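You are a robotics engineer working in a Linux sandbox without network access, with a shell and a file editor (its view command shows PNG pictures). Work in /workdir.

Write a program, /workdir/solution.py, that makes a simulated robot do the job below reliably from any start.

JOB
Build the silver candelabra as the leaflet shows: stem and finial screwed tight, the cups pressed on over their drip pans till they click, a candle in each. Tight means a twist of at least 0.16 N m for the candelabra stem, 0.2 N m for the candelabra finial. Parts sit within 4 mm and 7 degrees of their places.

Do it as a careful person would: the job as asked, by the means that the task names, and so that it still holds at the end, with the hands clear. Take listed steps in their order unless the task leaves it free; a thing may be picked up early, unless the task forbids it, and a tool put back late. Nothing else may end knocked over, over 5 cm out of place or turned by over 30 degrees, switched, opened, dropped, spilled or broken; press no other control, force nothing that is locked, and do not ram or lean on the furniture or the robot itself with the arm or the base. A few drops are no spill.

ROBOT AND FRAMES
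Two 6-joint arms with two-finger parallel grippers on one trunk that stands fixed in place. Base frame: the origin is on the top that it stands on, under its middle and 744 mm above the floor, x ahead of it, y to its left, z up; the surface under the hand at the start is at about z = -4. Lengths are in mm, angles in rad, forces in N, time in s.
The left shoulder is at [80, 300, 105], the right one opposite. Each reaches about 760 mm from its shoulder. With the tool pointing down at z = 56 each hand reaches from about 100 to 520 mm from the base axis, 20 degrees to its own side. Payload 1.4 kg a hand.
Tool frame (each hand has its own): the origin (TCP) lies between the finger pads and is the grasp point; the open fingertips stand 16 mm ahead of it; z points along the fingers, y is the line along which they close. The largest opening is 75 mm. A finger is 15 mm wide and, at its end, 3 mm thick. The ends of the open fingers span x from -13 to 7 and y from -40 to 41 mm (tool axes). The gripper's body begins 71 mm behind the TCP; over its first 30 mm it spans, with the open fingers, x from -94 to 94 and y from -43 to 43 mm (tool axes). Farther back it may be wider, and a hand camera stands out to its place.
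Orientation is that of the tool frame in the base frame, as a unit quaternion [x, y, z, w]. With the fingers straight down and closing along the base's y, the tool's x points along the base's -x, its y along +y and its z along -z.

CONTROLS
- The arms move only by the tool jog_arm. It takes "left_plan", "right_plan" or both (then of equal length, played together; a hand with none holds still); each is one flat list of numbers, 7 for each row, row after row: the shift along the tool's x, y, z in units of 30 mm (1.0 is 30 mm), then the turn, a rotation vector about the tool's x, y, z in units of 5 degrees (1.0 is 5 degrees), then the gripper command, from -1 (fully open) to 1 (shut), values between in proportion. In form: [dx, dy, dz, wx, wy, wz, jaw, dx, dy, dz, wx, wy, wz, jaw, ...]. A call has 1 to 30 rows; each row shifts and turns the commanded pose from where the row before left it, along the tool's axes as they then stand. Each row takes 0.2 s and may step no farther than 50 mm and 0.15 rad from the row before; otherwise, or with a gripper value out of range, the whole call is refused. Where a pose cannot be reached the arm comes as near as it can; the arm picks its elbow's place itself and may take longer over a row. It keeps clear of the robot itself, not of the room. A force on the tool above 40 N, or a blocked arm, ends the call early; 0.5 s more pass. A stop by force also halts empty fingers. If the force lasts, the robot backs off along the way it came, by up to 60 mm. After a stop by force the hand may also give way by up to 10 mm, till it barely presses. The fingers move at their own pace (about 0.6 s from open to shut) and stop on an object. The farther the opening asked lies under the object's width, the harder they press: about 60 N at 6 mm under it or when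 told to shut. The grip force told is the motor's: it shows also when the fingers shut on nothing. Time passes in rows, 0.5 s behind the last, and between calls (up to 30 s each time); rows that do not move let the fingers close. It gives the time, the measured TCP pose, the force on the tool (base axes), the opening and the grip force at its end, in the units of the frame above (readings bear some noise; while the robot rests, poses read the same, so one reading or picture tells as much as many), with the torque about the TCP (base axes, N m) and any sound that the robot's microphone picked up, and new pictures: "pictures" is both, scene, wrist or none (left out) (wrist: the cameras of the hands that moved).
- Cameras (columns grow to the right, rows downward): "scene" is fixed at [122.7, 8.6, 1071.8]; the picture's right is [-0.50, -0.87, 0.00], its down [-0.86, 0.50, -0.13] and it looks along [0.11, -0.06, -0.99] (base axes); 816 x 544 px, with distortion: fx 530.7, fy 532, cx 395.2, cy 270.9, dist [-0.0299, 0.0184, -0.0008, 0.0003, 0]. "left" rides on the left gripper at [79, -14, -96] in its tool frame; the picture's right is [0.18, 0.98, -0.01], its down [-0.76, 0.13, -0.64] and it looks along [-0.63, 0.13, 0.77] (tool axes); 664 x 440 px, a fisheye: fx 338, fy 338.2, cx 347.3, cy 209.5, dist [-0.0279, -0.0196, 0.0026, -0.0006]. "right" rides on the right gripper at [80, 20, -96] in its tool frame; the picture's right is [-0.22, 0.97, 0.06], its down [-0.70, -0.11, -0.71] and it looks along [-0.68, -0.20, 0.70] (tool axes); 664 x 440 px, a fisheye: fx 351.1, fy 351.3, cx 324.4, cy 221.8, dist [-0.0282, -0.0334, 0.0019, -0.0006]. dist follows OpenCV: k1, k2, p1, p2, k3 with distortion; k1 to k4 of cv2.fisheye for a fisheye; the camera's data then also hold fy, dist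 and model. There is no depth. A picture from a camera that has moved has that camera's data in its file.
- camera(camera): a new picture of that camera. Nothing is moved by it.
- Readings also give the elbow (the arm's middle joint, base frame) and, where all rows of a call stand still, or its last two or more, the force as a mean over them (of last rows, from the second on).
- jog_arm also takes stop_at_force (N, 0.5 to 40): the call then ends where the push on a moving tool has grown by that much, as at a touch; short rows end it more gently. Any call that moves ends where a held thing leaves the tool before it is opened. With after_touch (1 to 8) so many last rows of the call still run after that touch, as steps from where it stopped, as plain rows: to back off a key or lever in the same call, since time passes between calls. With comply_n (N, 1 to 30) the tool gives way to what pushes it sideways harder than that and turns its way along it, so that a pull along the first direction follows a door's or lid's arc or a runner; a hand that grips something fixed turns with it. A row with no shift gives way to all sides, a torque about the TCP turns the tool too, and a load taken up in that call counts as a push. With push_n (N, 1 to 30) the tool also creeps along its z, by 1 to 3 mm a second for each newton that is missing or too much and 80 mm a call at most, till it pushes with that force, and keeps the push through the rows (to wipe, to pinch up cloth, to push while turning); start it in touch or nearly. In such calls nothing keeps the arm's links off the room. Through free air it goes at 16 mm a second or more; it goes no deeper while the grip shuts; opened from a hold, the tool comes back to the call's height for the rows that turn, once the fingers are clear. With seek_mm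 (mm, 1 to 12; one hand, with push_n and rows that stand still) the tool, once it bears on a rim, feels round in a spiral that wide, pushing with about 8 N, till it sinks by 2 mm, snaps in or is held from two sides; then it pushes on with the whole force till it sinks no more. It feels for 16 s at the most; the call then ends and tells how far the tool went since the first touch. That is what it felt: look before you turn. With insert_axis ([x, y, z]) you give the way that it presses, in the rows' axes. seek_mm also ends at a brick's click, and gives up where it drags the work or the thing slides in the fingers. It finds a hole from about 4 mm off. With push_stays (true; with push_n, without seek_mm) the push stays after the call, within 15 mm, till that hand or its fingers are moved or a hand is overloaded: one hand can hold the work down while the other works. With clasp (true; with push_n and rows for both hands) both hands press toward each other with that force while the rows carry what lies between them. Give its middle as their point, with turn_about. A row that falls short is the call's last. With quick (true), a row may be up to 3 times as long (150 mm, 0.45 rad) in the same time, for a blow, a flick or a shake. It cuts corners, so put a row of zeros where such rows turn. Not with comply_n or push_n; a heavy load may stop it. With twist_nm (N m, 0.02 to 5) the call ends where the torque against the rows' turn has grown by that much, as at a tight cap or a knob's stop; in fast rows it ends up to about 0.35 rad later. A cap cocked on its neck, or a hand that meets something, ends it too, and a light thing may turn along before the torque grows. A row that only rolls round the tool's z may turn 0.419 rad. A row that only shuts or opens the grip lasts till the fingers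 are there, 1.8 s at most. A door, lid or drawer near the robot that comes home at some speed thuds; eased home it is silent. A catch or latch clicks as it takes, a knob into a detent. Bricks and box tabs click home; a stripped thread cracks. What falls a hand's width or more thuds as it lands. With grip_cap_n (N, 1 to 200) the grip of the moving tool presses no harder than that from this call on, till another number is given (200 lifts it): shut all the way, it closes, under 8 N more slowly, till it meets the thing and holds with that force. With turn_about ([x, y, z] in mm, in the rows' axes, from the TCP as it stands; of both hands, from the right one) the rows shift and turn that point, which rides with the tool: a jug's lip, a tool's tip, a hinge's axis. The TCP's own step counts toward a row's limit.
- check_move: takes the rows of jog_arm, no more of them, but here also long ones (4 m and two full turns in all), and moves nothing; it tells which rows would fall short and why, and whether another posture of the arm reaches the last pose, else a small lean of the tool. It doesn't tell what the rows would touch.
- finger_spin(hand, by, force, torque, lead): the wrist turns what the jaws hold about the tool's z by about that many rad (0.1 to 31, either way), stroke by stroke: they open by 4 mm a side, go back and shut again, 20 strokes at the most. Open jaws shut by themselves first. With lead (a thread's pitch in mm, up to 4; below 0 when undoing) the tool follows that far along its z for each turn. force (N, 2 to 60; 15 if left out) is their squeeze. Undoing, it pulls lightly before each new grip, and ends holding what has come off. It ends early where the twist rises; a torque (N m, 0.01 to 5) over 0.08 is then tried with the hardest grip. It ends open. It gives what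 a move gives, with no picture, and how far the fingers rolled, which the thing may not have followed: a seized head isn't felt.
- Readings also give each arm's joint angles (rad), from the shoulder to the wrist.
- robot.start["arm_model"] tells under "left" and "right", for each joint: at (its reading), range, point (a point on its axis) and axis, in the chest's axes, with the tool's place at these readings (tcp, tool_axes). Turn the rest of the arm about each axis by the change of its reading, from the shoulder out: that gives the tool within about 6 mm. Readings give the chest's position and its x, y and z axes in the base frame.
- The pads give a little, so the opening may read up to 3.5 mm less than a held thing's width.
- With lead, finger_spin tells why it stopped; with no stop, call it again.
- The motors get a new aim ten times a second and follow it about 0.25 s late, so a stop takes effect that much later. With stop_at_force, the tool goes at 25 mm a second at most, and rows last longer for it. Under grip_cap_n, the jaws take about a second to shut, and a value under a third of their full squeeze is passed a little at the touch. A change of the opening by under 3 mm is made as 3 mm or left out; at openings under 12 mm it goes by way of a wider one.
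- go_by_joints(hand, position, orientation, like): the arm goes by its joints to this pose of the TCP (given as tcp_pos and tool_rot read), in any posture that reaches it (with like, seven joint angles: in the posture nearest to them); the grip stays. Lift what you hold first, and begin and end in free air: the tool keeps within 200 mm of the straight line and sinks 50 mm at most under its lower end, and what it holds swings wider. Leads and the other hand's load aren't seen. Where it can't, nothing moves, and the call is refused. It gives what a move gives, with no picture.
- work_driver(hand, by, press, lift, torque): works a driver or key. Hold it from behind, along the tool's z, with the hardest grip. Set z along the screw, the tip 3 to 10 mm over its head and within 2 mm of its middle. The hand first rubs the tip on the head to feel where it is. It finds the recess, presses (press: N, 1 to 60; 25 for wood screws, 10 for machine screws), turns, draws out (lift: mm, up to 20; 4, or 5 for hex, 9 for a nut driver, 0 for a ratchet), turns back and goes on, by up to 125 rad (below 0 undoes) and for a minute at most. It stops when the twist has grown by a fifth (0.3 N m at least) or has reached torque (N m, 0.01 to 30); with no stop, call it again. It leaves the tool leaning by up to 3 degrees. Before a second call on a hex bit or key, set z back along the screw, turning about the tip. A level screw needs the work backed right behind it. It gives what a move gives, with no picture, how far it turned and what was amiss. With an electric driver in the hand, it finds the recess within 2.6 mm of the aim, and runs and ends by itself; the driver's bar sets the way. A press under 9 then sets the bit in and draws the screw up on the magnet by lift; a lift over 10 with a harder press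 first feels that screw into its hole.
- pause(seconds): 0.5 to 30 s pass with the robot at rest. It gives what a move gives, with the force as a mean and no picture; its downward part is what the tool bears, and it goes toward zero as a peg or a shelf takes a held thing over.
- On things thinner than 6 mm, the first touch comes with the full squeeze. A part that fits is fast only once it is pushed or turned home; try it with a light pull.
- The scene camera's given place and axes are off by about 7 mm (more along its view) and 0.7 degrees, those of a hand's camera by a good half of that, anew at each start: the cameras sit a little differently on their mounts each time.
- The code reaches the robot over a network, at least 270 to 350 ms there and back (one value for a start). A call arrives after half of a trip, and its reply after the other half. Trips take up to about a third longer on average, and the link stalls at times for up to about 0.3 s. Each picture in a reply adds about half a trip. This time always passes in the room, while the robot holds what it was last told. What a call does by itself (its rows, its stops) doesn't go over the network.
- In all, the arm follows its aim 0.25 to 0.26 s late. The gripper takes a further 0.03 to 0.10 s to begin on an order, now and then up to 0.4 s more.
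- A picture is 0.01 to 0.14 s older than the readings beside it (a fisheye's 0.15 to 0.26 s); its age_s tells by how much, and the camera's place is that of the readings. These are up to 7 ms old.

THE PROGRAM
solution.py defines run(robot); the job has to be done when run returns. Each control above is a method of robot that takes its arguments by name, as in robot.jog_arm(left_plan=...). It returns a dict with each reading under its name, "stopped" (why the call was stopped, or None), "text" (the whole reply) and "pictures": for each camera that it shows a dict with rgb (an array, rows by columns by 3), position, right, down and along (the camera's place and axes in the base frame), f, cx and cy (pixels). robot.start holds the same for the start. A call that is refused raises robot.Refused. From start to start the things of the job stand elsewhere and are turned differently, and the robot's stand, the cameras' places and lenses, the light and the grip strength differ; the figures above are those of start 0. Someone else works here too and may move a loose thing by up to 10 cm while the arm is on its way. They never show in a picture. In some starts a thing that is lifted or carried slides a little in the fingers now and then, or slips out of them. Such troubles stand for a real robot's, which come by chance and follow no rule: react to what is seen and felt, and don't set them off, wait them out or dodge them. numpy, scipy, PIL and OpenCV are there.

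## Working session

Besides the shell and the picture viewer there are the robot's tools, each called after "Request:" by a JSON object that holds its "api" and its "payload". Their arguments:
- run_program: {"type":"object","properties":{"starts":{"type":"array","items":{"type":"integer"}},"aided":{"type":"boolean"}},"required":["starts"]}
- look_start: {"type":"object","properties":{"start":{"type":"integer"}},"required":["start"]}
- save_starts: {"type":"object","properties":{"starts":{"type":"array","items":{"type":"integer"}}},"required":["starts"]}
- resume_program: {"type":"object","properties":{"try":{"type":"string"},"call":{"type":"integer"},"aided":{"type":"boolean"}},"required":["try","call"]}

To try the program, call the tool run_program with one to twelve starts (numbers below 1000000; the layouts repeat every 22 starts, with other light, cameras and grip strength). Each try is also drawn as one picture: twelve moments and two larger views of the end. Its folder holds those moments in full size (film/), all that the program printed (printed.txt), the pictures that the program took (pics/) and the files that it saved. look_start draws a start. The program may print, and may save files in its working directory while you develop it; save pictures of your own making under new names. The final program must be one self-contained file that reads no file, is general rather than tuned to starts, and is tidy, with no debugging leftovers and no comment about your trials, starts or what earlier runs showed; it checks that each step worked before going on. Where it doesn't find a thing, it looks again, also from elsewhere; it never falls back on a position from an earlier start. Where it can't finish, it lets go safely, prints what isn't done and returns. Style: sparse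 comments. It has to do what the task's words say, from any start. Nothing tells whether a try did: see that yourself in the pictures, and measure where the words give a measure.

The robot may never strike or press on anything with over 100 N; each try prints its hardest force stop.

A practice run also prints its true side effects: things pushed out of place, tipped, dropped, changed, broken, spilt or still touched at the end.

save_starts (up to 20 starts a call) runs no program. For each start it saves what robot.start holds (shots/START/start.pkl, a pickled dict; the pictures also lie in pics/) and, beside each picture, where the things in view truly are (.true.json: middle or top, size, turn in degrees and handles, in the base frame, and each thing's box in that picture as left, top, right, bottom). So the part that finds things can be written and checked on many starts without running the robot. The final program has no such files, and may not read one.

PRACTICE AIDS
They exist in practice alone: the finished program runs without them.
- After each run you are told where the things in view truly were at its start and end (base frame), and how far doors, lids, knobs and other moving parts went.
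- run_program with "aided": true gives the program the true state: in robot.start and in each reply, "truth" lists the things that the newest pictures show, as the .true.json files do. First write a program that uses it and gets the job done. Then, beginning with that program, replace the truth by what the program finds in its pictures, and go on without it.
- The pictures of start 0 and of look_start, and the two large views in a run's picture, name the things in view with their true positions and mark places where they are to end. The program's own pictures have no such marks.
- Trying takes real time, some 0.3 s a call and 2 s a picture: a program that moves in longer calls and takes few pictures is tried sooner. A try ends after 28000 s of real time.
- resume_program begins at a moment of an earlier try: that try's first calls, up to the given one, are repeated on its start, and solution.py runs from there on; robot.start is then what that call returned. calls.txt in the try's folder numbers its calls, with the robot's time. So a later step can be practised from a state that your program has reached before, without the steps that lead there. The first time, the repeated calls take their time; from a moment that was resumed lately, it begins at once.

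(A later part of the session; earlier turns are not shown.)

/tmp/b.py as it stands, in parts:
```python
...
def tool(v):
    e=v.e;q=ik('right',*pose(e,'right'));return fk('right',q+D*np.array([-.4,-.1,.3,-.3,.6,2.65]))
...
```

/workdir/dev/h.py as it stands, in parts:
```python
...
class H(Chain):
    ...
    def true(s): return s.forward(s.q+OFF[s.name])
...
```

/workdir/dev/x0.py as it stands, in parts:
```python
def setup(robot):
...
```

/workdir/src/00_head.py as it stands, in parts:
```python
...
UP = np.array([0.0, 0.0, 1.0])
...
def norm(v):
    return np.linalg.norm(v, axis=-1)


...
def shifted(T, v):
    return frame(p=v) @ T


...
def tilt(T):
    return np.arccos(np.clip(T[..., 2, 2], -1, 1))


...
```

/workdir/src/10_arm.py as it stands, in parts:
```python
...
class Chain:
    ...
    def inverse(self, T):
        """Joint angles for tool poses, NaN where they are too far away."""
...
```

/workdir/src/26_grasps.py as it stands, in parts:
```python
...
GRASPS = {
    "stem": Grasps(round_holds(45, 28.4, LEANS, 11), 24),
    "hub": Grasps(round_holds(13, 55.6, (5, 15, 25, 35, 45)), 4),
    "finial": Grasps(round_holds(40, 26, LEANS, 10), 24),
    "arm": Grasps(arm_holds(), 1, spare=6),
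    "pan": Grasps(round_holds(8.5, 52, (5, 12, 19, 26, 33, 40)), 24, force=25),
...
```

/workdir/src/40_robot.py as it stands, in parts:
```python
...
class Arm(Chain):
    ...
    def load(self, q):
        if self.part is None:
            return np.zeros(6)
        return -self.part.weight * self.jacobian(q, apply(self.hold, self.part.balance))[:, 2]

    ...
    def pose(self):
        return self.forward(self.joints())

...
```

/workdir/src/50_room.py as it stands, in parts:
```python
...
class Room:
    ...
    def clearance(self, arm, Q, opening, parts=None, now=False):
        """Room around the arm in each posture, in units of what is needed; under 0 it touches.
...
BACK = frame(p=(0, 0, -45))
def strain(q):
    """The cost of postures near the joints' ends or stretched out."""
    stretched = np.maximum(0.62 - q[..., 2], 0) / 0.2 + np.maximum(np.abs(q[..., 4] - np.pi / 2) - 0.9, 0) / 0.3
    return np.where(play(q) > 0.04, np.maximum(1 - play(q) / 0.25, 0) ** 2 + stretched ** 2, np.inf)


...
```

```bash
cd /workdir && cat src/28_view.py src/30_fit.py src/40_robot.py
```

```text
# ---------------------------------------------------------------- pictures

class Block:
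    """A convex solid that can stand in the way of a camera."""

    def __init__(self, corners):
        self.corners = np.array(corners, float)
        self.planes = ConvexHull(self.corners).equations

    def hides(self, P, eye, slack):
        a, b = (X @ self.planes[:, :3].T + self.planes[:, 3] - slack for X in (P, eye))
        t = a / (a - b + 1e-9)
        return np.where(a > b, t, 0).max(1, initial=0) < np.where(a < b, t, 1).min(1, initial=1)


FINGER_CORNERS = np.array([(x, y, z) for z, far, thick in ((16, -6, 3), (-50, -80, 28), (-66, -80, 28))
                           for x in (far, 7.5) for y in (0, thick)])
FINGERS = {side: Block(FINGER_CORNERS * [1, side, 1]) for side in (-1, 1)}
PALM = Block(list(itertools.product((-94, 12), (-62, 62), (-60, -110))))


class View:
    def __init__(self, picture):
        self.rgb = np.asarray(picture["rgb"])
        self.f = np.array([picture["f"], picture.get("fy", picture["f"])])
        self.middle = np.array([picture["cx"], picture["cy"]])
        self.k = np.array(picture.get("dist", [0] * 5), float)
        self.fisheye = picture.get("model") == "fisheye"
        u, _, v = np.linalg.svd(np.array([picture["right"], picture["down"], picture["along"]]).T)
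        self.pose = frame(u @ v, picture["position"])
        self.clutter, self.edges = [], None

    def ride_on(self, tool, mount, opening):
        self.pose = tool @ mount
        self.clutter = [(FINGERS[s], tool @ frame(p=(0, s * opening / 2, 0))) for s in (-1, 1)] + [(PALM, tool)]

    @property
    def eye(self):
        return self.pose[:3, 3]

    def local(self, P):
        return (P - self.eye) @ self.pose[:3, :3]

    def pixels(self, X):
        k = self.k
        if self.fisheye:
            r = np.hypot(X[..., 0], X[..., 1]) + 1e-9
            t = np.minimum(np.arctan2(r, X[..., 2]), 1.35)
            gain = t * np.polyval([*k[::-1], 1], t * t) / r
            return X[..., :2] * gain[..., None] * self.f + self.middle
        x, y = (np.clip(X[..., i] / np.maximum(X[..., 2], 1e-3), -2, 2) for i in (0, 1))
        r2 = x * x + y * y
        gain = np.polyval([k[4], k[1], k[0], 1], r2) + 2 * k[2] * y + 2 * k[3] * x
        return np.stack([x * gain + k[3] * r2, y * gain + k[2] * r2], -1) * self.f + self.middle

    def project(self, P):
        return self.pixels(self.local(P))

    def lit(self):
        """The mask of the lens's image circle."""
        mask = np.zeros(self.rgb.shape[:2], np.uint8)
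        bright = cv2.blur(self.rgb.max(-1), (5, 5)) > 12
        cv2.fillConvexPoly(mask, cv2.convexHull(np.argwhere(bright)[:, ::-1].astype(np.int32)), 1)
        return cv2.erode(mask, np.ones((9, 9)), borderValue=0)

    def tensor(self):
        """Gradient tensor of brightness and colour: energy, two oriented parts, validity."""
        if self.edges is None:
            L = np.log(self.rgb.astype(np.float32) + 25)
            colour = np.dstack([5 * (L[..., 0] - L[..., 1]), 2.5 * (L[..., 2] - L[..., 1])])
            C = np.dstack([blur(L.mean(-1), 0.6), blur(colour, 1.0)]) / (0.04 * 32)
            gx, gy = cv2.Scharr(C, cv2.CV_32F, 1, 0), cv2.Scharr(C, cv2.CV_32F, 0, 1)
            xx, yy, xy = (gx * gx).sum(-1), (gy * gy).sum(-1), (gx * gy).sum(-1)
            self.edges = np.dstack([xx + yy, xx - yy, 2 * xy, np.ones_like(xx)]) * self.lit()[..., None]
        return self.edges


def blur(image, sigma):
    return cv2.GaussianBlur(image, (0, 0), sigma)


def sample(image, uv):
    return cv2.remap(image, uv.astype(np.float32), None, cv2.INTER_LINEAR)


# ---------------------------------------------------------------- fitting shapes to pictures

def edge_profiles(view, P, T, reach):
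    """How much of an edge there is at each step across the projected model edges."""
    uv = view.project(P)
    tangent = view.project(P + 0.5 * T) - uv
    length = norm(tangent) * norm(P - view.eye) / (0.5 * view.f[0])
    n = unit(tangent)[:, ::-1] * [1, -1]
    t = np.arange(-reach, reach + 0.01, 0.5)
    at = (uv[:, None] + n[:, None] * t[:, None]).astype(np.float32)
    S = cv2.remap(view.tensor(), at[..., 0], at[..., 1], cv2.INTER_LINEAR)
    aligned = S[..., 1] * (n[:, :1] ** 2 - n[:, 1:] ** 2) + S[..., 2] * 2 * n[:, :1] * n[:, 1:]
    g = cv2.GaussianBlur(np.sqrt(np.maximum(S[..., 0] + aligned, 0) / 2), (5, 1), 1.0)
    before, after = np.roll(g, 1, 1), np.roll(g, -1, 1)
    peak = (g > before) & (g >= after)
    peak[:, :2] = peak[:, -2:] = False
    i, j = np.nonzero(peak)
    top, a, b = g[i, j], before[i, j], after[i, j]
    place = 2 * (j + (a - b) / (2 * (a + b - 2 * top)))
    strength = np.clip(aligned[i, j] / (S[i, j, 0] + 1e-9), 0, 1) ** 3 * top ** 1.5 / (top ** 1.5 + 1)
    peaks = np.zeros((len(P), 2 * len(t) - 1), np.float32)
    peaks[i, np.round(place).astype(int)] = strength
    return peaks, n, length, S[:, len(t) // 2, 3] > 0.5


def spread(peaks, sigma):
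    """Each peak widened to a bell of that many pixels."""
    out = peaks.copy()
    for k in range(1, min(int(10 * sigma) + 1, peaks.shape[1])):
        bell = peaks * np.float32(np.exp(-0.5 * (k / 4 / sigma) ** 2))
        np.maximum(out[:, k:], bell[:, :-k], out=out[:, k:])
        np.maximum(out[:, :-k], bell[:, k:], out=out[:, :-k])
    return out


def visible_edges(view, bodies, others=(), thin=1):
    """Edges of the (shape, pose) bodies that the view can see."""
    found = []
    for k, (shape, pose) in enumerate(bodies):
        P, T, w = shape.edges(apply(inv(pose), view.eye), thin)
        P, T = apply(pose, P), T @ pose[:3, :3].T
        for m, (other, where) in enumerate([*bodies, *others]):
            if m != k:
                back = inv(where)
                free = ~other.hides(apply(back, P), apply(back, view.eye), -0.35 if m < len(bodies) else 1.0)
                P, T, w = P[free], T[free], w[free]
        found.append((P, T, w))
    return [np.concatenate(a) for a in zip(*found)]


def displaced(pose, d, centre):
    return shifted(turned(pose, rotation(d[3:]), centre), d[:3])


def freedom(shift, turn, axes=np.eye(3)):
    """Likely errors of a pose: mm along and degrees about the axes."""
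    sigma = np.r_[np.broadcast_to(shift, 3), np.broadcast_to(turn, 3) * DEG]
    return (np.kron(np.eye(2), axes) * sigma)[:, sigma > 0]


def fit(views, group, pose, free, others=(), centre=None, stages=(2.0, 1.2, 0.8, 0.7), thin=1):
    """Fits a rigid group of (shape, offset) to the views. Returns the pose and a score of 0 to 1."""
    if isinstance(group, Shape):
        group = [(group, np.eye(4))]
    if centre is None:
        centre = np.mean([apply(offset, shape.centre) for shape, offset in group], axis=0)
    rng, size = np.random.default_rng(0), free.shape[1]
    x, score = np.zeros(size), 0.0
    for stage, sigma in enumerate(stages):
        now = displaced(pose, free @ x, apply(pose, centre))
        reach = (24, 10, 6)[min(stage, 2)] if size else 4
        tables, rates, weights = [], [], []
        for view in views:
            bodies = [(shape, now @ offset) for shape, offset in group]
            P, T, w = visible_edges(view, bodies, [*others, *view.clutter], thin * (2 if sigma > 1 else 1))
            if not len(P):
                continue
            peaks, n, length, seen = edge_profiles(view, P, T, reach)
            grad = np.stack([((view.project(P + e / 2) - view.project(P - e / 2)) * n).sum(1) for e in np.eye(3)], 1)
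            tables.append(peaks[seen])
            rates.append((np.c_[grad, np.cross(P - apply(now, centre), grad)] @ free)[seen])
            weights.append((w * np.minimum(length, 1))[seen])
        if sum(map(len, weights)) < 8:
            return pose, 0.0
        table, J, w = spread(np.vstack(tables), sigma), np.vstack(rates), np.concatenate(weights)
        w, J = (w / w.sum()).astype(np.float32), (4 * J.T).astype(np.float32)
        first = np.arange(len(w), dtype=np.int32) * table.shape[1]

        def support(steps):
            at = np.clip(steps.astype(np.float32) @ J + (4 * reach + 0.5), 0, 8 * reach).astype(np.int32)
            return table.ravel()[at + first] @ w

        # An annealed swarm, whose steps move the edges by about the same amount in all directions.
        swarm = np.zeros((1, size))
        stiffness = (J * w) @ J.T / 16
        for pixels in np.geomspace(reach / 4, sigma / 10, 9) if size else ():
            shake = np.linalg.cholesky(np.linalg.inv(stiffness / pixels ** 2 + np.eye(size) * reach / 4 / pixels))
            trial = swarm[rng.integers(len(swarm), size=500)] + rng.standard_normal((500, size)) @ shake.T
            trial = np.vstack([swarm, trial])
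            swarm = trial[np.argsort(0.003 * ((trial + x) ** 2).sum(1) - support(trial))[:25]]
        x, score = x + swarm[0], float(support(swarm[:1])[0])
    return displaced(pose, free @ x, apply(pose, centre)), score


def evidence(views, group, pose, others=()):
    return fit(views, group, pose, np.zeros((6, 0)), others, stages=(0.8,))[1]


# ---------------------------------------------------------------- moving a soft arm

STIFFNESS = np.array([80, 80, 80, 10, 10, 10]) * 1000.0
FRICTION = np.array([0.33, 0.75, 0.9, 0.75, 0.66, 0.65]) * DEG
SLACK = np.array([0.16, 0.05, 0.05, 0.09, 0.15, 0.23]) * DEG
FLEX = np.array([0, 0.06, 0, 0.5, 0.3, 0]) * DEG / 1000
HAND_WEIGHT, HAND_CENTRE = 10.8, (-31, 0, -112)


class Arm(Chain):
    """Paths are given in true joint angles; the aim is set ahead of them by friction and load."""

    def __init__(self, name, robot):
        super().__init__(name)
        self.robot = robot
        self.read(robot.start)
        self.aim, self.drive, self.aim_known = self.reading.copy(), np.zeros(6), True
        self.offset, self.jaw, self.grip_cap = np.zeros(6), 75.0, 200
        self.part, self.hold = None, None
        self.mount = inv(self.forward(self.reading)) @ View(robot.start["pictures"][name]).pose

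    def read(self, reply):
        self.reply = reply
        self.reading = np.delete(reply[self.name + "_joint angles"], 2)
        self.opening = reply[self.name + "_opening"]
        self.force = np.array(reply.get(self.name + "_mean force", reply[self.name + "_ft_force"]))
        self.torque = np.array(reply[self.name + "_ft_torque"])

    def load(self, q):
        if self.part is None:
            return np.zeros(6)
        return -self.part.weight * self.jacobian(q, apply(self.hold, self.part.balance))[:, 2]

    def bend(self, q):
        return FLEX * (self.load(q) - HAND_WEIGHT * self.jacobian(q, HAND_CENTRE)[:, 2])

    def joints(self):
        wound = np.clip((self.aim - self.reading) / (0.5 * DEG), -1, 1)
        return self.reading + self.offset + self.bend(self.reading) - SLACK * wound

    def pose(self):
        return self.forward(self.joints())

    def aim_for(self, q, drive, push=0.0, point=(0, 0, 0)):
        torque = -self.load(q) - push * self.jacobian(q, point)[:, 2]
        lead = torque / STIFFNESS + drive * FRICTION
        return q - self.offset - self.bend(q) + lead + SLACK * np.clip(lead / (0.5 * DEG), -1, 1)

    def send(self, aims, rest=2, **options):
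        """Plays the aims, one row each unless the step is too long for that."""
        path = [self.aim]
        for aim in np.clip(np.reshape(aims, (-1, 6)), LOW - 0.01, HIGH + 0.01):
            if not np.abs(self.inverse(self.forward(aim)) - aim).max() < 1e-3:
                raise Failed("the pose is out of reach")
            step = inv(self.forward(path[-1])) @ self.forward(aim)
            count = int(max(norm(step[:3, 3]) / 46, norm(rotvec(step[:3, :3])) / 0.138)) + 1
            path += list(np.linspace(path[-1], aim, count + 1)[1:])
        path = np.array(path + path[-1:] * rest)
        T = self.forward(path)
        steps = inv(T[:-1]) @ T[1:]
        rows = columns(steps[:, :3, 3] / 30, rotvec(steps[:, :3, :3]) / (5 * DEG), [1 - self.jaw / 37.5]).round(9)
        for first in range(0, len(rows), 30):
            last = min(first + 30, len(rows))
            plan = {self.name + "_plan": rows[first:last].ravel().tolist()}
            self.read(self.robot.jog_arm(**plan, **(options if last == len(rows) else {})))
            self.aim = path[last]
            trouble = self.reply["stopped"] or next((v for k, v in self.reply.items() if "out of reach" in k), None)
            if trouble:
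                self.aim, self.drive, self.aim_known = self.reading.copy(), np.zeros(6), False
                raise Failed(f"the {self.name} arm stopped: {trouble}")

    def follow(self, path, push=0.0, point=(0, 0, 0), rest=2, **options):
        if play(np.asarray(path)).min() < -0.04:
            raise Failed("the path is out of reach")
        aims = []
        for before, q in zip([self.joints(), *path], path):
            self.drive = np.clip(self.drive + (q - before) / (0.1 * DEG), -1, 1)
            aims.append(self.aim_for(q, self.drive, push, point))
        self.send(aims, rest, **options)

    def line(self, goal, pace=12.0, start=None):
        """Joint path along a straight line, in rows of about that many mm."""
        start = self.pose() if start is None else start
        length = max(norm((goal - start)[:3, 3]), 200 * norm(rotvec(goal[:3, :3] @ start[:3, :3].T)))
        return list(self.inverse(straight(start, goal, int(length / pace) + 1)))

    def rows_through(self, corners):
        """A joint path through the corners, cut into rows that slow down at both ends."""
        Q = np.vstack([corners[:1]] + [np.linspace(a, b, 30)[1:] for a, b in zip(corners, corners[1:])])
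        T = self.forward(Q)
        steps = inv(T[:-1]) @ T[1:]
        length = np.max([norm(steps[:, :3, 3]) / 40, norm(rotvec(steps[:, :3, :3])) / 0.125,
                         np.abs(np.diff(Q, axis=0)).max(1) / 0.16], axis=0)
        s = np.r_[0, np.cumsum(length + 1e-9)]
        pace = np.r_[0.5, np.ones(int(s[-1])), 0.6, 0.25]
        at = np.cumsum(pace) / pace.sum() * s[-1]
        return list(np.stack([np.interp(at, s, q) for q in Q.T], 1))

    def trim(self, goal, point=(0, 0, 0), tolerance=(0.6, 0.6, 3, 1.5, 1.5, 3), tries=5):
        """Brings a point of the tool within so many mm and degrees, moving as few joints as will do."""
        scale = np.array(tolerance) * [1, 1, 1, DEG, DEG, DEG]
        moving = np.zeros(6)
        for _ in range(tries):
            q, T = self.joints(), self.pose()
            error = np.r_[apply(goal, point) - apply(T, point), rotvec(goal[:3, :3] @ T[:3, :3].T)] / scale
            J = self.jacobian(q, point) / scale
            choices = []
            for used in itertools.product((0, 1), repeat=6):
                part = J * np.array(used)[:, None]
                step = np.linalg.solve(part @ part.T + 30 * np.eye(6), part @ error)
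                choices.append((((step @ J - error) ** 2).sum() + ((0.15 * DEG * part) ** 2).sum(), step))
            step = min(choices, key=lambda c: c[0])[1]
            if norm(error) < 1 or not step.any():
                return
            way = np.sign(step)
            self.drive = np.where(way == 0, 0.5 * self.drive, way)
            aim = np.where((way == moving) & (way != 0), self.aim + step, self.aim_for(q + step, self.drive))
            moving = way
            self.send([aim], rest=2)

    def grip(self, opening, force=None, rest=1):
        self.jaw = float(np.clip(opening, 0, 75))
        options = {} if force in (None, self.grip_cap) else {"grip_cap_n": force}
        self.grip_cap = force or self.grip_cap
        self.send([], rest, **options)

    def find_aim(self):
        """After a stop the aim is unknown; this sets it to where the arm stands."""
        T, here = self.forward(self.reading), self.reading.copy()
        try:
            self.read(self.robot.go_by_joints(
                hand=self.name, position=T[:3, 3].tolist(), like=np.insert(here, 2, 0).tolist(),
                orientation=Rotation.from_matrix(T[:3, :3]).as_quat().tolist()))
        except self.robot.Refused:
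            return
        self.aim, self.drive, self.aim_known = here, np.zeros(6), True
```

```bash
cd /workdir && cat src/50_room.py src/70_hands.py; for f in hook x0 x1 mock lib; do echo "#### $f"; cat dev/$f.py; done; cat dev/build.sh
```

```text
# ---------------------------------------------------------------- keeping clear

def finger_points():
    points = []
    for z in (16, 11, 5, -2, -9, -16, -24, -33, -43, -54):
        edge = np.interp(-z, [-16, -5, 2, 15, 30, 40, 47], [-6, -13, -18, -32, -50, -70, -94])
        for x in np.linspace(edge, 7.5, int((7.5 - edge) / (9.5 - 0.2 * z)) + 2):
            points += [(x, 0, z), (x, min(8.6 - 0.35 * z, 26), z)]
    return np.array(points)


def beads(a, b, count, radius):
    return columns(np.linspace(a, b, count), [radius])


FINGER_POINTS = finger_points()
PARKED = np.array([-0.7, -0.35, 1.8, 0.95, np.pi / 2, 0])


def arm_balls(arm, q):
    """Centres and radii of balls that cover the arm, the hand and its camera."""
    camera = (88, 17 * arm.side, -106)
    by_link = ([beads((0, -16, z), (0, 16, z), 2, 31) for z in np.linspace(0, 264, 8)],
               [beads((50, 0, 55), (245, 0, 60), 6, 36)],
               [beads((50, 0, -74), (78, 0, -74), 2, 35), beads((40, 0, -25), (40, 0, -25), 1, 30)],
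               [beads((-44, 0, -95), (-44, 0, -175), 4, 32), beads(camera, camera, 1, 20),
                beads((0, 0, -110), camera, 5, 9)] + [beads((-84, y, -74), (-3, y, -74), 5, 12) for y in (-33, 0, 33)])
    by_link = [np.vstack(balls) for balls in by_link]
    return (np.concatenate([apply(T, balls[:, :3]) for T, balls in zip(arm.links(q), by_link)], -2),
            np.concatenate([balls[:, 3] for balls in by_link]))


class Room:
    """The table, the parts on it, and all else as a map of heights."""
    CELL, CORNER, SIZE = 8.0, np.array([-120.0, -920.0]), (124, 214)

    def __init__(self, arms):
        self.arms, self.parts = arms, []
        self.set_map(0.0, np.zeros(self.SIZE), np.zeros(self.SIZE))

    def set_map(self, table, floor, heights):
        self.table, self.floor, self.heights = table, table + floor, heights
        solid = (np.arange(48) + 0.5) * self.CELL < heights[..., None]
        solid[0, 0, 0] = True
        self.gap = (ndimage.distance_transform_edt(~solid) - 0.5 * ndimage.distance_transform_edt(solid)) * self.CELL

    def cells(self, P):
        at = ((P - [*self.CORNER, self.table]) / self.CELL).astype(int)
        return tuple(np.moveaxis(np.clip(at, 0, np.array(self.gap.shape) - 1), -1, 0))

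    def distance(self, P, reach, parts):
        """Distance from points to the nearest thing; beyond their reach it may be too large."""
        at = self.cells(P)
        mast = norm(P[..., :2]) - np.where(P[..., 2] < 40, 55, 30)
        d = np.min([self.gap[at], P[..., 2] - self.floor[at[:2]], mast], axis=0)
        for part in parts:
            offset = P - part.centre
            near = np.einsum("...i,...i", offset, offset) < (part.shape.radius + reach) ** 2
            if near.any():
                d[near] = np.minimum(d[near], part.shape.distance(apply(inv(part.pose), P[near])))
        return d

    def clearance(self, arm, Q, opening, parts=None, now=False):
        """Room around the arm in each posture, in units of what is needed; under 0 it touches.

        Unless it is for now, the hand is empty and the other arm parked."""
        parts = [p for p in self.parts if p is not arm.part] if parts is None else parts
        tool = arm.forward(Q)
        finger = FINGER_POINTS + np.broadcast_to(opening, len(Q))[:, None, None] * [0, 0.5, 0]
        balls, radii = arm_balls(arm, Q)
        points = [balls[:, 8:], apply(tool, finger), apply(tool, finger * [1, -1, 1])]
        need = [np.where(radii[8:] > 30, 10, 6), *[1 + 0.06 * norm(FINGER_POINTS - 16 * UP)] * 2]
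        if now and arm.part is not None:
            points.append(apply(tool @ arm.hold, arm.part.shape.sparse[::3]))
            need.append(np.full(points[-1].shape[1], 6))
        P, need, count = np.concatenate(points, 1), np.concatenate(need), len(radii) - 8
        size = np.r_[radii[8:], np.zeros(len(need) - count)]
        d = self.distance(P, size + 3 * need, parts)
        other = next(a for a in self.arms if a is not arm)
        coarse = np.r_[:count, count:len(need):9]
        for centres, radius, which in ((arm_balls(other, other.joints() if now else PARKED)[0], radii + 8, coarse),
                                       (balls[:, :14], radii[:14], coarse[14:]),
                                       (np.array([a.base - 70 * UP for a in self.arms]), 42, coarse[8:])):
            A, B = P[:, which], np.swapaxes(centres, -1, -2)
            squares = (A * A).sum(-1, keepdims=True) - 2 * A @ B + (B * B).sum(-2, keepdims=True)
            d[:, which] = np.minimum(d[:, which], (np.sqrt(np.abs(squares)) - radius).min(-1))
        return ((d - size) / need).min(1)

    def route(self, arm, goal, tried=0):
        """Corners of a joint path to the goal."""
        start, rng = arm.joints(), np.random.default_rng(tried)
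        opening = max(arm.opening, arm.jaw)
        ends = self.clearance(arm, np.array([start, goal]), opening, now=True)

        def shortfall(corners):
            Q = np.vstack([np.linspace(a, b, int(np.abs((a - b) * [2, 2, 2, 1, 1, 1]).max() / 0.08) + 2)
                           for a, b in zip(corners, corners[1:])])
            wanted = np.minimum(ends[0] + 8 * norm(Q - start), ends[1] + 8 * norm(Q - goal)) - 0.5
            return np.max(np.minimum(wanted, 3) - self.clearance(arm, Q, opening, now=True))

        best = (shortfall([start, goal]) if not tried else np.inf, [start, goal])
        for attempt in range(150):
            if best[0] <= attempt / 100:
                break
            shares = np.array([[0.5]] if attempt % 2 else [[0.15], [0.85]])
            vias = start + shares * (goal - start)
            vias += min(1, 0.2 + attempt / 40) * (rng.normal(0, 0.35, vias.shape) + [0, -0.5, -0.15, 0, 0, 0])
            vias = np.clip(vias, np.maximum(LOW + 0.1, [-9, -0.6, 0.5, -9, -9, -9]), HIGH - 0.1)
            corners = [start, *vias, goal]
            if np.abs(arm.inverse(arm.forward(vias)) - vias).max() < 1e-3:
                best = min(best, (shortfall(corners), corners), key=lambda b: b[0])
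        if best[0] > 2.7:
            raise Failed("there is no clear way")
        return np.array(best[1])


# ---------------------------------------------------------------- choosing holds

BACK = frame(p=(0, 0, -45))


def strain(q):
    """The cost of postures near the joints' ends or stretched out."""
    stretched = np.maximum(0.62 - q[..., 2], 0) / 0.2 + np.maximum(np.abs(q[..., 4] - np.pi / 2) - 0.9, 0) / 0.3
    return np.where(play(q) > 0.04, np.maximum(1 - play(q) / 0.25, 0) ** 2 + stretched ** 2, np.inf)


def crowding(clearance):
    return np.maximum(2.5 - clearance, 0) ** 2 / 3 + 8 * np.maximum(0.3 - clearance, 0)


def hold_costs(room, arm, part, pose, lift, wanted=True):
    """What it costs this arm to have the part at that pose in each grasp, and to come and go."""
    grasps = GRASPS[part.kind]
    tool = pose @ grasps.poses
    Q = arm.inverse(np.stack([tool, tool @ BACK, shifted(tool, lift * UP)]))
    cost = strain(Q).max(0) + (tool[..., 2, 1] / 0.25) ** 2 * (tilt(pose) > 0.6)
    cost[~np.broadcast_to(wanted, len(cost))] = np.inf
    cost[(cost > 9) | (tool[..., 2, 2] > 0.2)] = np.inf
    others = [p for p in room.parts if p is not part and norm(p.centre - pose[:3, 3]) < 450]
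    for q, parts in ((Q[0], others + [Part(part.kind, pose)]), (Q[1], others), (Q[2], others)):
        at = np.nonzero(cost < 20)
        if len(at[0]):
            cost[at] += crowding(room.clearance(arm, q[at], grasps.opening[at[0]], parts))
    return np.where(cost < 20, cost, np.inf)


# ---------------------------------------------------------------- handling parts

class Hands:
    def __init__(self, robot):
        self.robot = robot
        self.arms = [Arm(name, robot) for name in SIDE]
        self.room = Room(self.arms)

    def look(self, arm):
        arm.send([], 1, pictures="wrist")
        view = View(arm.reply["pictures"][arm.name])
        view.ride_on(arm.pose(), arm.mount, arm.opening)
        return view

    def move(self, arm, q):
        for tried in range(3):
            if not arm.aim_known:
                arm.find_aim()
            try:
                return arm.follow(arm.rows_through(self.room.route(arm, q, tried)))
            except Failed:
                if tried == 2:
                    raise

    def park(self, arm):
        if np.abs(arm.joints() - PARKED).max() > 0.1:
            self.move(arm, PARKED)

    def neighbours(self, *parts):
        return [p.body for p in self.room.parts if p not in parts and norm(p.centre - parts[0].centre) < 200]

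    def pick(self, arm, part, grasp):
        grasps = GRASPS[part.kind]
        arm.jaw = grasps.opening[grasp[0]]
        self.move(arm, arm.inverse(part.pose @ grasps.poses[grasp] @ BACK))
        view = self.look(arm)
        part.pose, score = fit([view], part.shape, part.pose, freedom([3, 3, 1], [1, 1, 3]), self.neighbours(part))
        tool = part.pose @ grasps.poses[grasp]
        arm.follow(arm.line(tool, 8), rest=1)
        arm.trim(tool, (0, 0, 10), (2, 2, 1.5, 3, 3, 3), 2)
        arm.grip(0, grasps.force, rest=3)
        arm.part, arm.hold = part, inv(arm.pose()) @ part.pose
        arm.follow(arm.line(shifted(tool, 40 * UP)))
        self.find_hold(arm, self.look(arm), 2)

    def find_hold(self, arm, view, doubt=1.0):
        part, tool = arm.part, arm.pose()
        free = freedom(doubt * np.array([1.5, 0.7, 1.5]), doubt * np.array([1.5, 3, 1.5]), tool[:3, :3])
        part.pose, score = fit([view], part.shape, tool @ arm.hold, free, centre=apply(inv(arm.hold), (0, 0, 8)))
        arm.hold = inv(tool) @ part.pose
        return score

    def release(self, arm):
        part, tool = arm.part, arm.pose()
        arm.part, arm.drive = None, np.zeros(6)
        arm.send([arm.reading], 1)
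        arm.grip(arm.opening + (10 if part.kind == "arm" else 16))
        arm.follow(arm.line(tool @ BACK, 10))
#### hook


import pickle,time,os
np.set_printoptions(precision=1,suppress=True,linewidth=200)
def overlay(v,bodies,n=330,others=()):
    P,T,w=visible_edges(v,bodies,[*others,*v.clutter]);A=np.vstack([apply(p,s.sparse) for s,p in bodies]);P0=(A.min(0)+A.max(0))/2
    z=unit(P0-v.eye);x=unit(np.cross(v.pose[:3,1],z));y=np.cross(z,x);Dd=norm(P0-v.eye)
    pr=lambda Q:np.c_[Q@x,Q@y]*(Dd/(Q@z))[:,None]
    half=np.abs(pr(A-v.eye)).max()*1.15
    g=np.linspace(-half,half,n);uv=v.project(P0+g[None,:,None]*x+g[:,None,None]*y).astype(np.float32)
    im=cv2.remap(np.ascontiguousarray(v.rgb[...,::-1]),uv[...,0],uv[...,1],cv2.INTER_CUBIC)
    for a,b in zip((pr(P-v.eye)/half+1)/2*(n-1),w): cv2.circle(im,tuple(np.round(a*8).astype(int).tolist()),5,(0,0,255) if b==1 else (0,200,0),-1,cv2.LINE_AA,3)
    return im
class Spy:
    n=0;t0=time.time();truth=[];now=0;busy=0
    def __init__(s,robot): s.r=robot;s.start=dict(robot.start);s.Refused=robot.Refused
    def __getattr__(s,name):
        def f(**k):
            t=time.time();Spy.n+=1;r=getattr(s.r,name)(**k);Spy.busy+=time.time()-t;Spy.now=r.get('time',Spy.now)
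            if r.get('pictures'): Spy.truth=r.get('truth') or []
            ex={a:b for a,b in r.items() if not a.startswith(('left_','right_','chest')) and a not in('text','time','pictures','truth','taken') and 'joints allow' not in a and b}
            if ex: note('!!',ex)
            return r
        return f
def note(*a):
    with open('log.txt','a') as f: print('%d t%.0f'%(Spy.n,Spy.now),*a,file=f)
def say(*names):
    for t in Spy.truth:
        if any(n in t['name'] for n in names): note('   T',t['name'],t['centre'],t['yaw'],t['tilt'])
def state(a,tag=''): note(a.name[0],tag,a.pose()[:3,3],'lag',(a.aim-a.reading)/DEG,'F',a.force,(a.torque*100).round().astype(int),'o',a.opening)
_fit=fit
def fit(views,group,pose,free,others=(),*a,**k):
    T,s=_fit(views,group,pose,free,others,*a,**k)
    if len(views)==1 and free.shape[1] and not k.get('thin',1)>1:
        g=[(group,np.eye(4))] if isinstance(group,Shape) else group;nm=[n for n in SHAPES if SHAPES[n] is g[-1][0]][0]+('+' if len(g)>1 else '')
        c=apply(g[-1][1],g[-1][0].centre);note('  fit',nm,'%.2f'%s,apply(T,c)-apply(pose,c),rotvec(T[:3,:3]@pose[:3,:3].T)/DEG)
        cv2.imwrite('f%04d_%s.jpg'%(Spy.n,nm),overlay(views[0],[(sh,T@o) for sh,o in g],others=others))
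    return T,s
_look=Hands.look
def look(self,arm):
    v=_look(self,arm)
    pickle.dump(dict(pic=dict(arm.reply['pictures'][arm.name],rgb=cv2.imencode('.png',v.rgb[...,::-1])[1]),tool=arm.pose(),mount=arm.mount,opening=arm.opening,hold=arm.hold,held=arm.part and arm.part.kind,arm=arm.name,q=arm.joints(),offset=arm.offset,truth=Spy.truth,parts=[(p.kind,p.pose,p.placed) for p in self.room.parts]),open('v%04d.pkl'%Spy.n,'wb'))
    return v
Hands.look=look
def save(J):
    R=J.room;ix=lambda p:('part',R.parts.index(p)) if isinstance(p,Part) and p in R.parts else None if isinstance(p,Part) else p
    pickle.dump(dict(arms=[{k:ix(v) for k,v in a.__dict__.items() if k not in('robot','reply')} for a in J.arms],map=(R.table,(R.floor-R.table).astype(np.int8),R.heights.astype(np.int16)),
      parts=[{k:ix(v) for k,v in p.__dict__.items() if k not in('shape','views')} for p in R.parts]),open('s%04d.pkl'%Spy.n,'wb'))
def restore(cls,robot,path):
    robot=Spy(robot);robot.start['pictures']=pickle.load(open('/workdir/shots/0/start.pkl','rb'))['pictures'];J=cls(robot);S=pickle.load(open('/workdir/runs/'+path,'rb'));Spy.n=int(path[-8:-4])
    J.room.set_map(*S['map']);J.room.parts[:]=[Part(d['kind'],d['pose']) for d in S['parts']]
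    for o,d in zip(J.arms+J.room.parts,S['arms']+S['parts']): o.__dict__.update({k:J.room.parts[v[1]] if isinstance(v,tuple) and v[:1]==('part',) else v for k,v in d.items()})
    return J
#### x0
def setup(robot):
    robot=Spy(robot);robot.start['pictures']=pickle.load(open('/workdir/shots/0/start.pkl','rb'))['pictures'];J=Hands(robot);Spy.n=88
    S=pickle.load(open('/workdir/shots/0/start.pkl','rb'));P0=pickle.load(open('/workdir/dev/P0.pkl','rb'));log=pickle.load(open('/workdir/runs/012_start0/log.pkl','rb'))
    for a,o,t,r in zip(J.arms,([.9,-.17,-.2,-1.15,1.03,.83],[-.4,-.2,.2,-.2,.65,2.63]),([2.4,-1,-6.9],[2.5,-.7,-2.2]),([-.42,-.3,0],[-.22,.26,.06])):
        M=inv(a.forward(np.delete(S[a.name+'_joint angles'],2)))@View(S['pictures'][a.name]).pose
        a.mount=frame(rotation(np.array(r)*DEG)@M[:3,:3],M[:3,3]+t);a.offset=np.array(o)*DEG;a.aim=[e['qc'] for e in log if e['h']==a.name][-1];a.jaw=a.opening
    F=frame(p=[422.6,-21,-4]);P=J.room.parts
    P+=[Part('foot',F),Part('stem',shifted(F,34*UP))]+[Part(k,T) for k in ('hub','finial','arm','pan','cup','candle') for T in P0[k]]
    P+=[Part('pan',frame(p=p)) for p in ([222,-206,12],[463,-199,12])]+[Part('candle',frame(p=p)) for p in ([224,-329,4],[387,-353,4],[467,-351,4])]
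    for c,az in (([184,-121,9],-122),):
        R=about(2,az*DEG)@about(1,77*DEG);P.append(Part('cup',frame(R,c-R@SHAPES['cup'].centre)))
    X,Y=np.meshgrid(*[Room.CORNER[i]+8*np.arange(Room.SIZE[i])+4 for i in (0,1)],indexing='ij')
    J.room.set_map(-4,8*((X>170)&(X<510)&((abs(Y+270)<110)|(abs(Y-240)<105))),np.clip((X-505)*2.5,0,300)*(abs(Y)<215))
    return J
def choose(J,part,seat,mouth,arms=None):
    o=[]
    for a in arms or J.arms:
        A=hold_costs(J.room,a,part,part.pose,40);B=hold_costs(J.room,a,part,seat,mouth+20,np.isfinite(A.min(1)));c=A.min(1)+B.min(1)+GRASPS[part.kind].cost;k=c.argmin()
        o.append((c[k],a,(k,A[k].argmin()),(k,B[k].argmin())));note(part.kind,a.name,'pick %.1f both %.1f'%(A.min(),c[k]),k,(seat@GRASPS[part.kind].poses[k,B[k].argmin()])[:3,[0,2]].T.ravel())
    return min(o,key=lambda t:t[0])[1:]
def aligned(arm,seat):
    p=arm.pose()@arm.hold
    if arm.part.kind in('arm','hub'): return seat
    return frame(between(p[:3,2],seat[:3,2])@p[:3,:3],seat[:3,3])
def refit(J,view,group,free):
    B=group[0].pose;T,s=fit([view],[(p.shape,inv(B)@p.pose) for p in group],B,free,J.neighbours(*group))
    for p in group: p.pose=T@inv(B)@p.pose
def bring(J,part,host,rel,mouth,group,arms=None):
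    arm,g,h=choose(J,part,host.pose@rel,mouth,arms);J.park([a for a in J.arms if a is not arm][0]);J.pick(arm,part,g);state(arm,'picked');G=GRASPS[part.kind].poses
    arm.hold=arm.hold@G[g]@inv(G[h]);J.move(arm,arm.inverse(shifted(host.pose@rel,(mouth+20)*UP)@inv(arm.hold)))
    v=J.look(arm);J.find_hold(arm,v);refit(J,v,group,freedom([2,2,1.5],0));save(J);return arm
def insert(J,arm,host,rel,mouth,group,miss=(0,0,0),push=2,see=True):
    tipp=(0,0,-18.5) if arm.part.kind=='arm' else (0,0,0)
    for k in range(2 if see else 1):
        seat=aligned(arm,host.pose@rel);tip=apply(arm.hold,tipp);j=arm.jacobian(arm.joints(),tip)[1];dq=-6/j[2]
        goal=shifted(seat@frame(p=mouth*UP),miss)@inv(arm.hold);q=arm.inverse(goal);q[1]-=dq;goal=arm.forward(q)
        if not k: arm.follow(arm.line(goal,5))
        n=Spy.n;arm.trim(goal,tip);note('trim',Spy.n-n,apply(arm.pose(),tip)-apply(goal,tip))
        if see and not k: v=J.look(arm);J.find_hold(arm,v,.5);refit(J,v,group,freedom([1.5,1.5,1],0));say(arm.part.kind,host.kind)
    where=lambda:apply(inv(seat),apply(arm.pose(),tip))-tipp
    def rep(t): note('  ',t,where(),'tilt',rotvec((arm.pose()@arm.hold)[:3,:3]@seat[:3,:3].T)/DEG,'F',arm.force)
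    q=arm.joints();arm.drive=np.array([0,1.,0,0,0,0]);d=(where()[2]-mouth+4)/6*dq
    arm.send([arm.aim_for(q+np.eye(6)[1]*d*t,arm.drive) for t in (.25,.5,.75,1)],1);rep('shoulder')
    r=0
    for i in range(12):
        z=where()[2]
        if z<-3: break
        t=np.linspace(0,1,4 if not r else 15)[1:];lat=r*np.c_[np.cos(t*4*np.pi),np.sin(t*4*np.pi),0*t]*np.minimum(1,np.minimum(4*t,7*(1-t)))[:,None]
        arm.follow(list(arm.inverse(shifted(seat,miss)@frame(p=(z-(5*t if not r else 1+0*t))[:,None]*UP+lat)@inv(arm.hold))),push,tip,rest=1);rep('r%.1f'%r)
        if where()[2]>z-1.5:
            if where()[2]<1.5 or r>5: break
            r+=2
        else: r=0
#### x1
def run(robot):
    J=setup(robot);foot,stem,hub,fin=J.room.parts[:4];L,R=J.arms
    R.follow(R.line(R.pose()@BACK));rel=frame(about(2,-10*DEG),84*UP)
    arm=bring(J,hub,stem,rel,34.5,[foot,stem],[R]);insert(J,arm,stem,rel,19.7,[foot,stem]);hub.pose=arm.pose()@arm.hold;J.release(arm)
    v=J.look(arm);say('hub','stem');refit(J,v,[hub],freedom(1,[0,0,5]));save(J)
    g=[foot,stem,hub];rel=frame(p=27*UP)
    arm=bring(J,fin,hub,rel,7.5,g);insert(J,arm,hub,rel,7.5,g);fin.pose=arm.pose()@arm.hold;J.release(arm);v=J.look(arm);say('hub','finial');save(J)
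#### mock
import sys,os,pickle,io,contextlib,numpy as np,shutil
G={};exec(compile(open('/workdir/solution.py').read(),'/workdir/solution.py','exec'),G)
class M:
    class Refused(Exception): pass
    def __init__(s):
        S=pickle.load(open('/workdir/shots/0/start.pkl','rb'));s.c={h:G['Chain'](h) for h in G['SIDE']};s.start=s.r=S
        if len(sys.argv)==3: S.update(pickle.load(open(f'/workdir/runs/{sys.argv[1]}/log.pkl','rb'))[int(sys.argv[2])-1])
        if len(sys.argv)==2:
            for a in pickle.load(open(f'/workdir/runs/{sys.argv[1]}','rb'))['arms']: S[a['name']+'_joint angles']=np.insert(a['aim'],2,0)
        for k in ('pics','h','qc','jaw'): S.pop(k,0)
    def jog_arm(s,**k):
        for h,c in s.c.items():
            T=c.forward(np.array(s.r[h+'_joint angles'])[[0,1,3,4,5,6]])
            for r in np.reshape(k.get(h+'_plan',[]),(-1,7)):
                assert np.linalg.norm(r[:3])<=5/3 and (np.linalg.norm(r[3:6])<=1.718 or np.abs(r[:5]).max()<1e-9),r
                T=T@G['frame'](G['rotation'](r[3:6]*np.radians(5)),r[:3]*30);s.r[h+'_opening']=max(20,37.5*(1-r[6]));s.r['time']+=.2
            s.r[h+'_joint angles']=np.insert(c.inverse(T),2,0)
        s.r['time']+=.85;return dict(s.r)
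    def __getattr__(s,n): return lambda **k:dict(s.r)
G['_fit']=lambda v,g,p,*a,**k:(p,.5)
shutil.rmtree('/tmp/mock',ignore_errors=True);os.makedirs('/tmp/mock');os.chdir('/tmp/mock')
G['run'](M());print('mock ok')
#### lib
import sys,pickle,time,glob,os
for f in sorted(glob.glob('/workdir/src/*.py')): exec(compile(open(f).read(),f,'exec'))
np.set_printoptions(precision=2,suppress=True,linewidth=170)
_h=open('/workdir/dev/hook.py').read();exec(_h[_h.index('def overlay'):_h.index('class Spy')])
def paste(rows,out='/tmp/m.png'):
    R=[np.hstack([np.pad(i,((0,max(j.shape[0] for j in r)-i.shape[0]),(0,0),(0,0))) for i in r]) for r in rows if r]
    cv2.imwrite(out,np.vstack([np.pad(i,((0,0),(0,max(j.shape[1] for j in R)-i.shape[1]),(0,0))) for i in R]))
cd /workdir; cat src/*.py dev/hook.py $(for f in $@; do echo dev/$f.py; done) > solution.py; python3 -c "import runpy;runpy.run_path('solution.py')"
```

```bash
cd /workdir && export OMP_NUM_THREADS=1 && cat > dev/xd.py <<'EOF'
def run(robot):
    J=setup(robot);foot,stem,hub,fin=J.room.parts[:4];L,R=J.arms
    room=J.room;part=fin;pose=fin.pose;arm=L
    print(pose)
    grasps=GRASPS['finial'];tool=pose@grasps.poses
    Q = arm.inverse(np.stack([tool, tool @ BACK, shifted(tool, 40 * UP)]))
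    cost = strain(Q).max(0) + (tool[..., 2, 1] / 0.25) ** 2 * (tilt(pose) > 0.6)
    cost[(cost > 9) | (tool[..., 2, 2] > 0.2)] = np.inf
    at=np.nonzero(cost<20);print(at,cost[at])
    others = [p for p in room.parts if p is not part and norm(p.centre - pose[:3, 3]) < 450]
    for k in range(3):
        print('none',room.clearance(arm,Q[k][at],grasps.opening[at[0]],[]))
        print('self',room.clearance(arm,Q[k][at],grasps.opening[at[0]],[part]))
        for p in others:
            c=room.clearance(arm,Q[k][at],grasps.opening[at[0]],[p])
            if (c<room.clearance(arm,Q[k][at],grasps.opening[at[0]],[])).any(): print(p.kind,p.centre,c)
EOF
sh dev/build.sh x0 xd && python3 dev/mock.py 012_start0 88
```

```text
[[  0.1   0.7   0.7 136.9]
 [ -0.1   0.7  -0.7 306.1]
 [ -1.    0.    0.1   6.6]
 [  0.    0.    0.    1. ]]
(array([ 4,  4,  4,  4,  6,  6,  6,  6,  6,  6,  8,  8,  8,  8,  8,  8, 10, 10, 10, 10, 10, 10, 12, 12, 12, 12, 12, 12, 14, 14, 14, 14, 14, 14, 14, 15, 16, 16, 16, 16, 16, 16, 16, 17, 18, 18, 18, 18,
       18, 18, 18, 19, 19, 19]), array([ 0,  1,  2, 23,  0,  1,  2,  3, 22, 23,  0,  1,  2,  3, 22, 23,  0,  1,  2,  3, 22, 23,  0,  1,  2,  3, 22, 23,  0,  1,  2,  3, 21, 22, 23, 10,  0,  1,  2,  3, 21, 22, 23, 10,  0,  1,  2,  3,
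       21, 22, 23,  9, 10, 11])) [0.4 1.4 4.5 1.6 0.1 1.1 4.1 8.2 4.4 1.2 0.  1.1 4.1 8.2 4.3 1.1 0.  1.1 4.  8.1 4.2 1.1 0.  1.1 4.  8.1 4.1 1.  0.  1.1 4.  8.  8.5 4.  1.  4.6 0.  1.1 4.  8.  8.4 4.  1.  4.4 0.  1.1 4.  8.  8.3
 3.9 1.  8.4 4.2 1.2]
none [ -3.   -3.7  -5.3  -7.3  -3.1  -1.8  -5.4  -7.9 -11.1  -7.4  -3.1  -1.8  -5.3  -8.  -11.3  -7.3  -3.   -2.1  -5.3  -8.1 -11.4  -7.3  -3.   -3.1  -5.2  -8.3 -11.6  -7.3  -3.4  -4.2  -5.3  -8.5 -15.
 -11.9  -7.6 -11.3  -4.   -5.2  -8.2  -8.7 -15.3 -12.2  -8.1 -11.8  -4.2  -5.7  -6.1  -9.1 -15.6 -12.6  -8.6 -15.8 -12.8  -8.8]
self [ -3.   -3.7  -5.3  -7.3  -3.1  -1.8  -5.4  -7.9 -11.1  -7.4  -3.1  -1.8  -5.3  -8.  -11.3  -7.3  -3.   -2.1  -5.3  -8.1 -11.4  -7.3  -3.   -3.1  -5.2  -8.3 -11.6  -7.3  -3.4  -4.2  -5.3  -8.5 -15.
 -11.9  -7.6 -11.3  -4.   -5.2  -8.2  -8.7 -15.3 -12.2  -8.1 -11.8  -4.2  -5.7  -6.1  -9.1 -15.6 -12.6  -8.6 -15.8 -12.8  -8.8]
none [ 1.6  0.2 -1.2  0.2  3.   2.5  2.1  0.4  2.2  3.9  2.6  1.5  2.9  1.2  3.2  5.   1.7  0.5  2.1  1.9  4.1  5.3  0.6 -0.7  0.7  2.9  5.3  4.6 -0.6 -1.9 -1.3  2.9  4.   6.6  4.   7.8 -1.7 -3.3 -3.6
  0.5  5.2  8.1  3.7  6.6 -2.7 -4.8 -4.8 -1.5  6.5  7.8  2.8  5.7  4.3  0.2]
self [ 1.6  0.2 -1.2  0.2  3.   2.5  2.1  0.4  2.2  3.9  2.6  1.5  2.9  1.2  3.2  5.   1.7  0.5  2.1  1.9  4.1  5.3  0.6 -0.7  0.7  2.9  5.3  4.6 -0.6 -1.9 -1.3  2.9  4.   6.6  4.   7.8 -1.7 -3.3 -3.6
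  0.5  5.2  8.1  3.7  6.6 -2.7 -4.8 -4.8 -1.5  6.5  7.8  2.8  5.7  4.3  0.2]
arm [224.9 197.5  11.4] [ 0.9  0.2 -1.2  0.2  3.   2.5  1.  -0.   2.2  3.9  2.6  1.5  1.4 -0.1  3.2  5.   1.7  0.5  2.1  0.6  4.1  5.3  0.6 -0.7  0.7  1.6  5.3  4.6 -0.6 -1.9 -1.3  2.9  4.   6.6  4.   7.8 -1.7 -3.3 -3.6
  0.5  5.2  8.1  3.7  6.6 -2.7 -4.8 -4.8 -1.5  6.5  7.8  2.8  5.7  4.3  0.2]
none [ 1.6  1.3  0.3  1.3  0.9 -0.1  0.   1.9  3.   3.3  0.3 -0.8 -0.6  1.3  3.8  3.3 -0.3 -1.3 -1.1  0.3  4.6  2.9 -1.  -1.9 -2.4 -0.8  5.7  2.4 -1.6 -2.7 -4.1 -2.   5.   5.9  2.1  4.3 -2.  -4.1 -6.4
 -3.9  6.2  5.6  2.   2.8 -3.3 -6.6 -7.3 -5.7  7.5  4.4  0.8  3.3  1.1 -1.6]
self [ 1.6  1.3  0.3  1.3  0.9 -0.1  0.   1.9  3.   3.3  0.3 -0.8 -0.6  1.3  3.8  3.3 -0.3 -1.3 -1.1  0.3  4.6  2.9 -1.  -1.9 -2.4 -0.8  5.7  2.4 -1.6 -2.7 -4.1 -2.   3.9  5.9  2.1  4.3 -2.  -4.1 -6.4
 -3.9  4.   5.6  2.   2.8 -3.3 -6.6 -7.3 -5.7  3.7  4.4  0.8  3.3  1.1 -1.6]
arm [224.9 197.5  11.4] [ 0.6  1.   0.3  0.6  0.9 -0.1  0.   1.1  1.8  3.2  0.3 -0.8 -0.6  1.3  2.8  3.3 -0.3 -1.3 -1.1  0.3  3.6  2.9 -1.  -1.9 -2.4 -0.8  4.9  2.4 -1.6 -2.7 -4.1 -2.   4.3  5.9  2.1  4.3 -2.  -4.1 -6.4
 -3.9  6.2  5.6  2.   2.8 -3.3 -6.6 -7.3 -5.7  7.5  4.4  0.8  3.3  1.1 -1.6]
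mock ok
```

```bash
cd /workdir && export OMP_NUM_THREADS=1 && python3 - <<'EOF'
import json,glob
for t in json.load(open(glob.glob('shots/0/pics/*scene*.true.json')[0])):
    print({k:v for k,v in t.items() if k!='box'})
EOF
```

```text
Traceback (most recent call last):
  File "<stdin>", line 3, in <module>
AttributeError: 'str' object has no attribute 'items'
```

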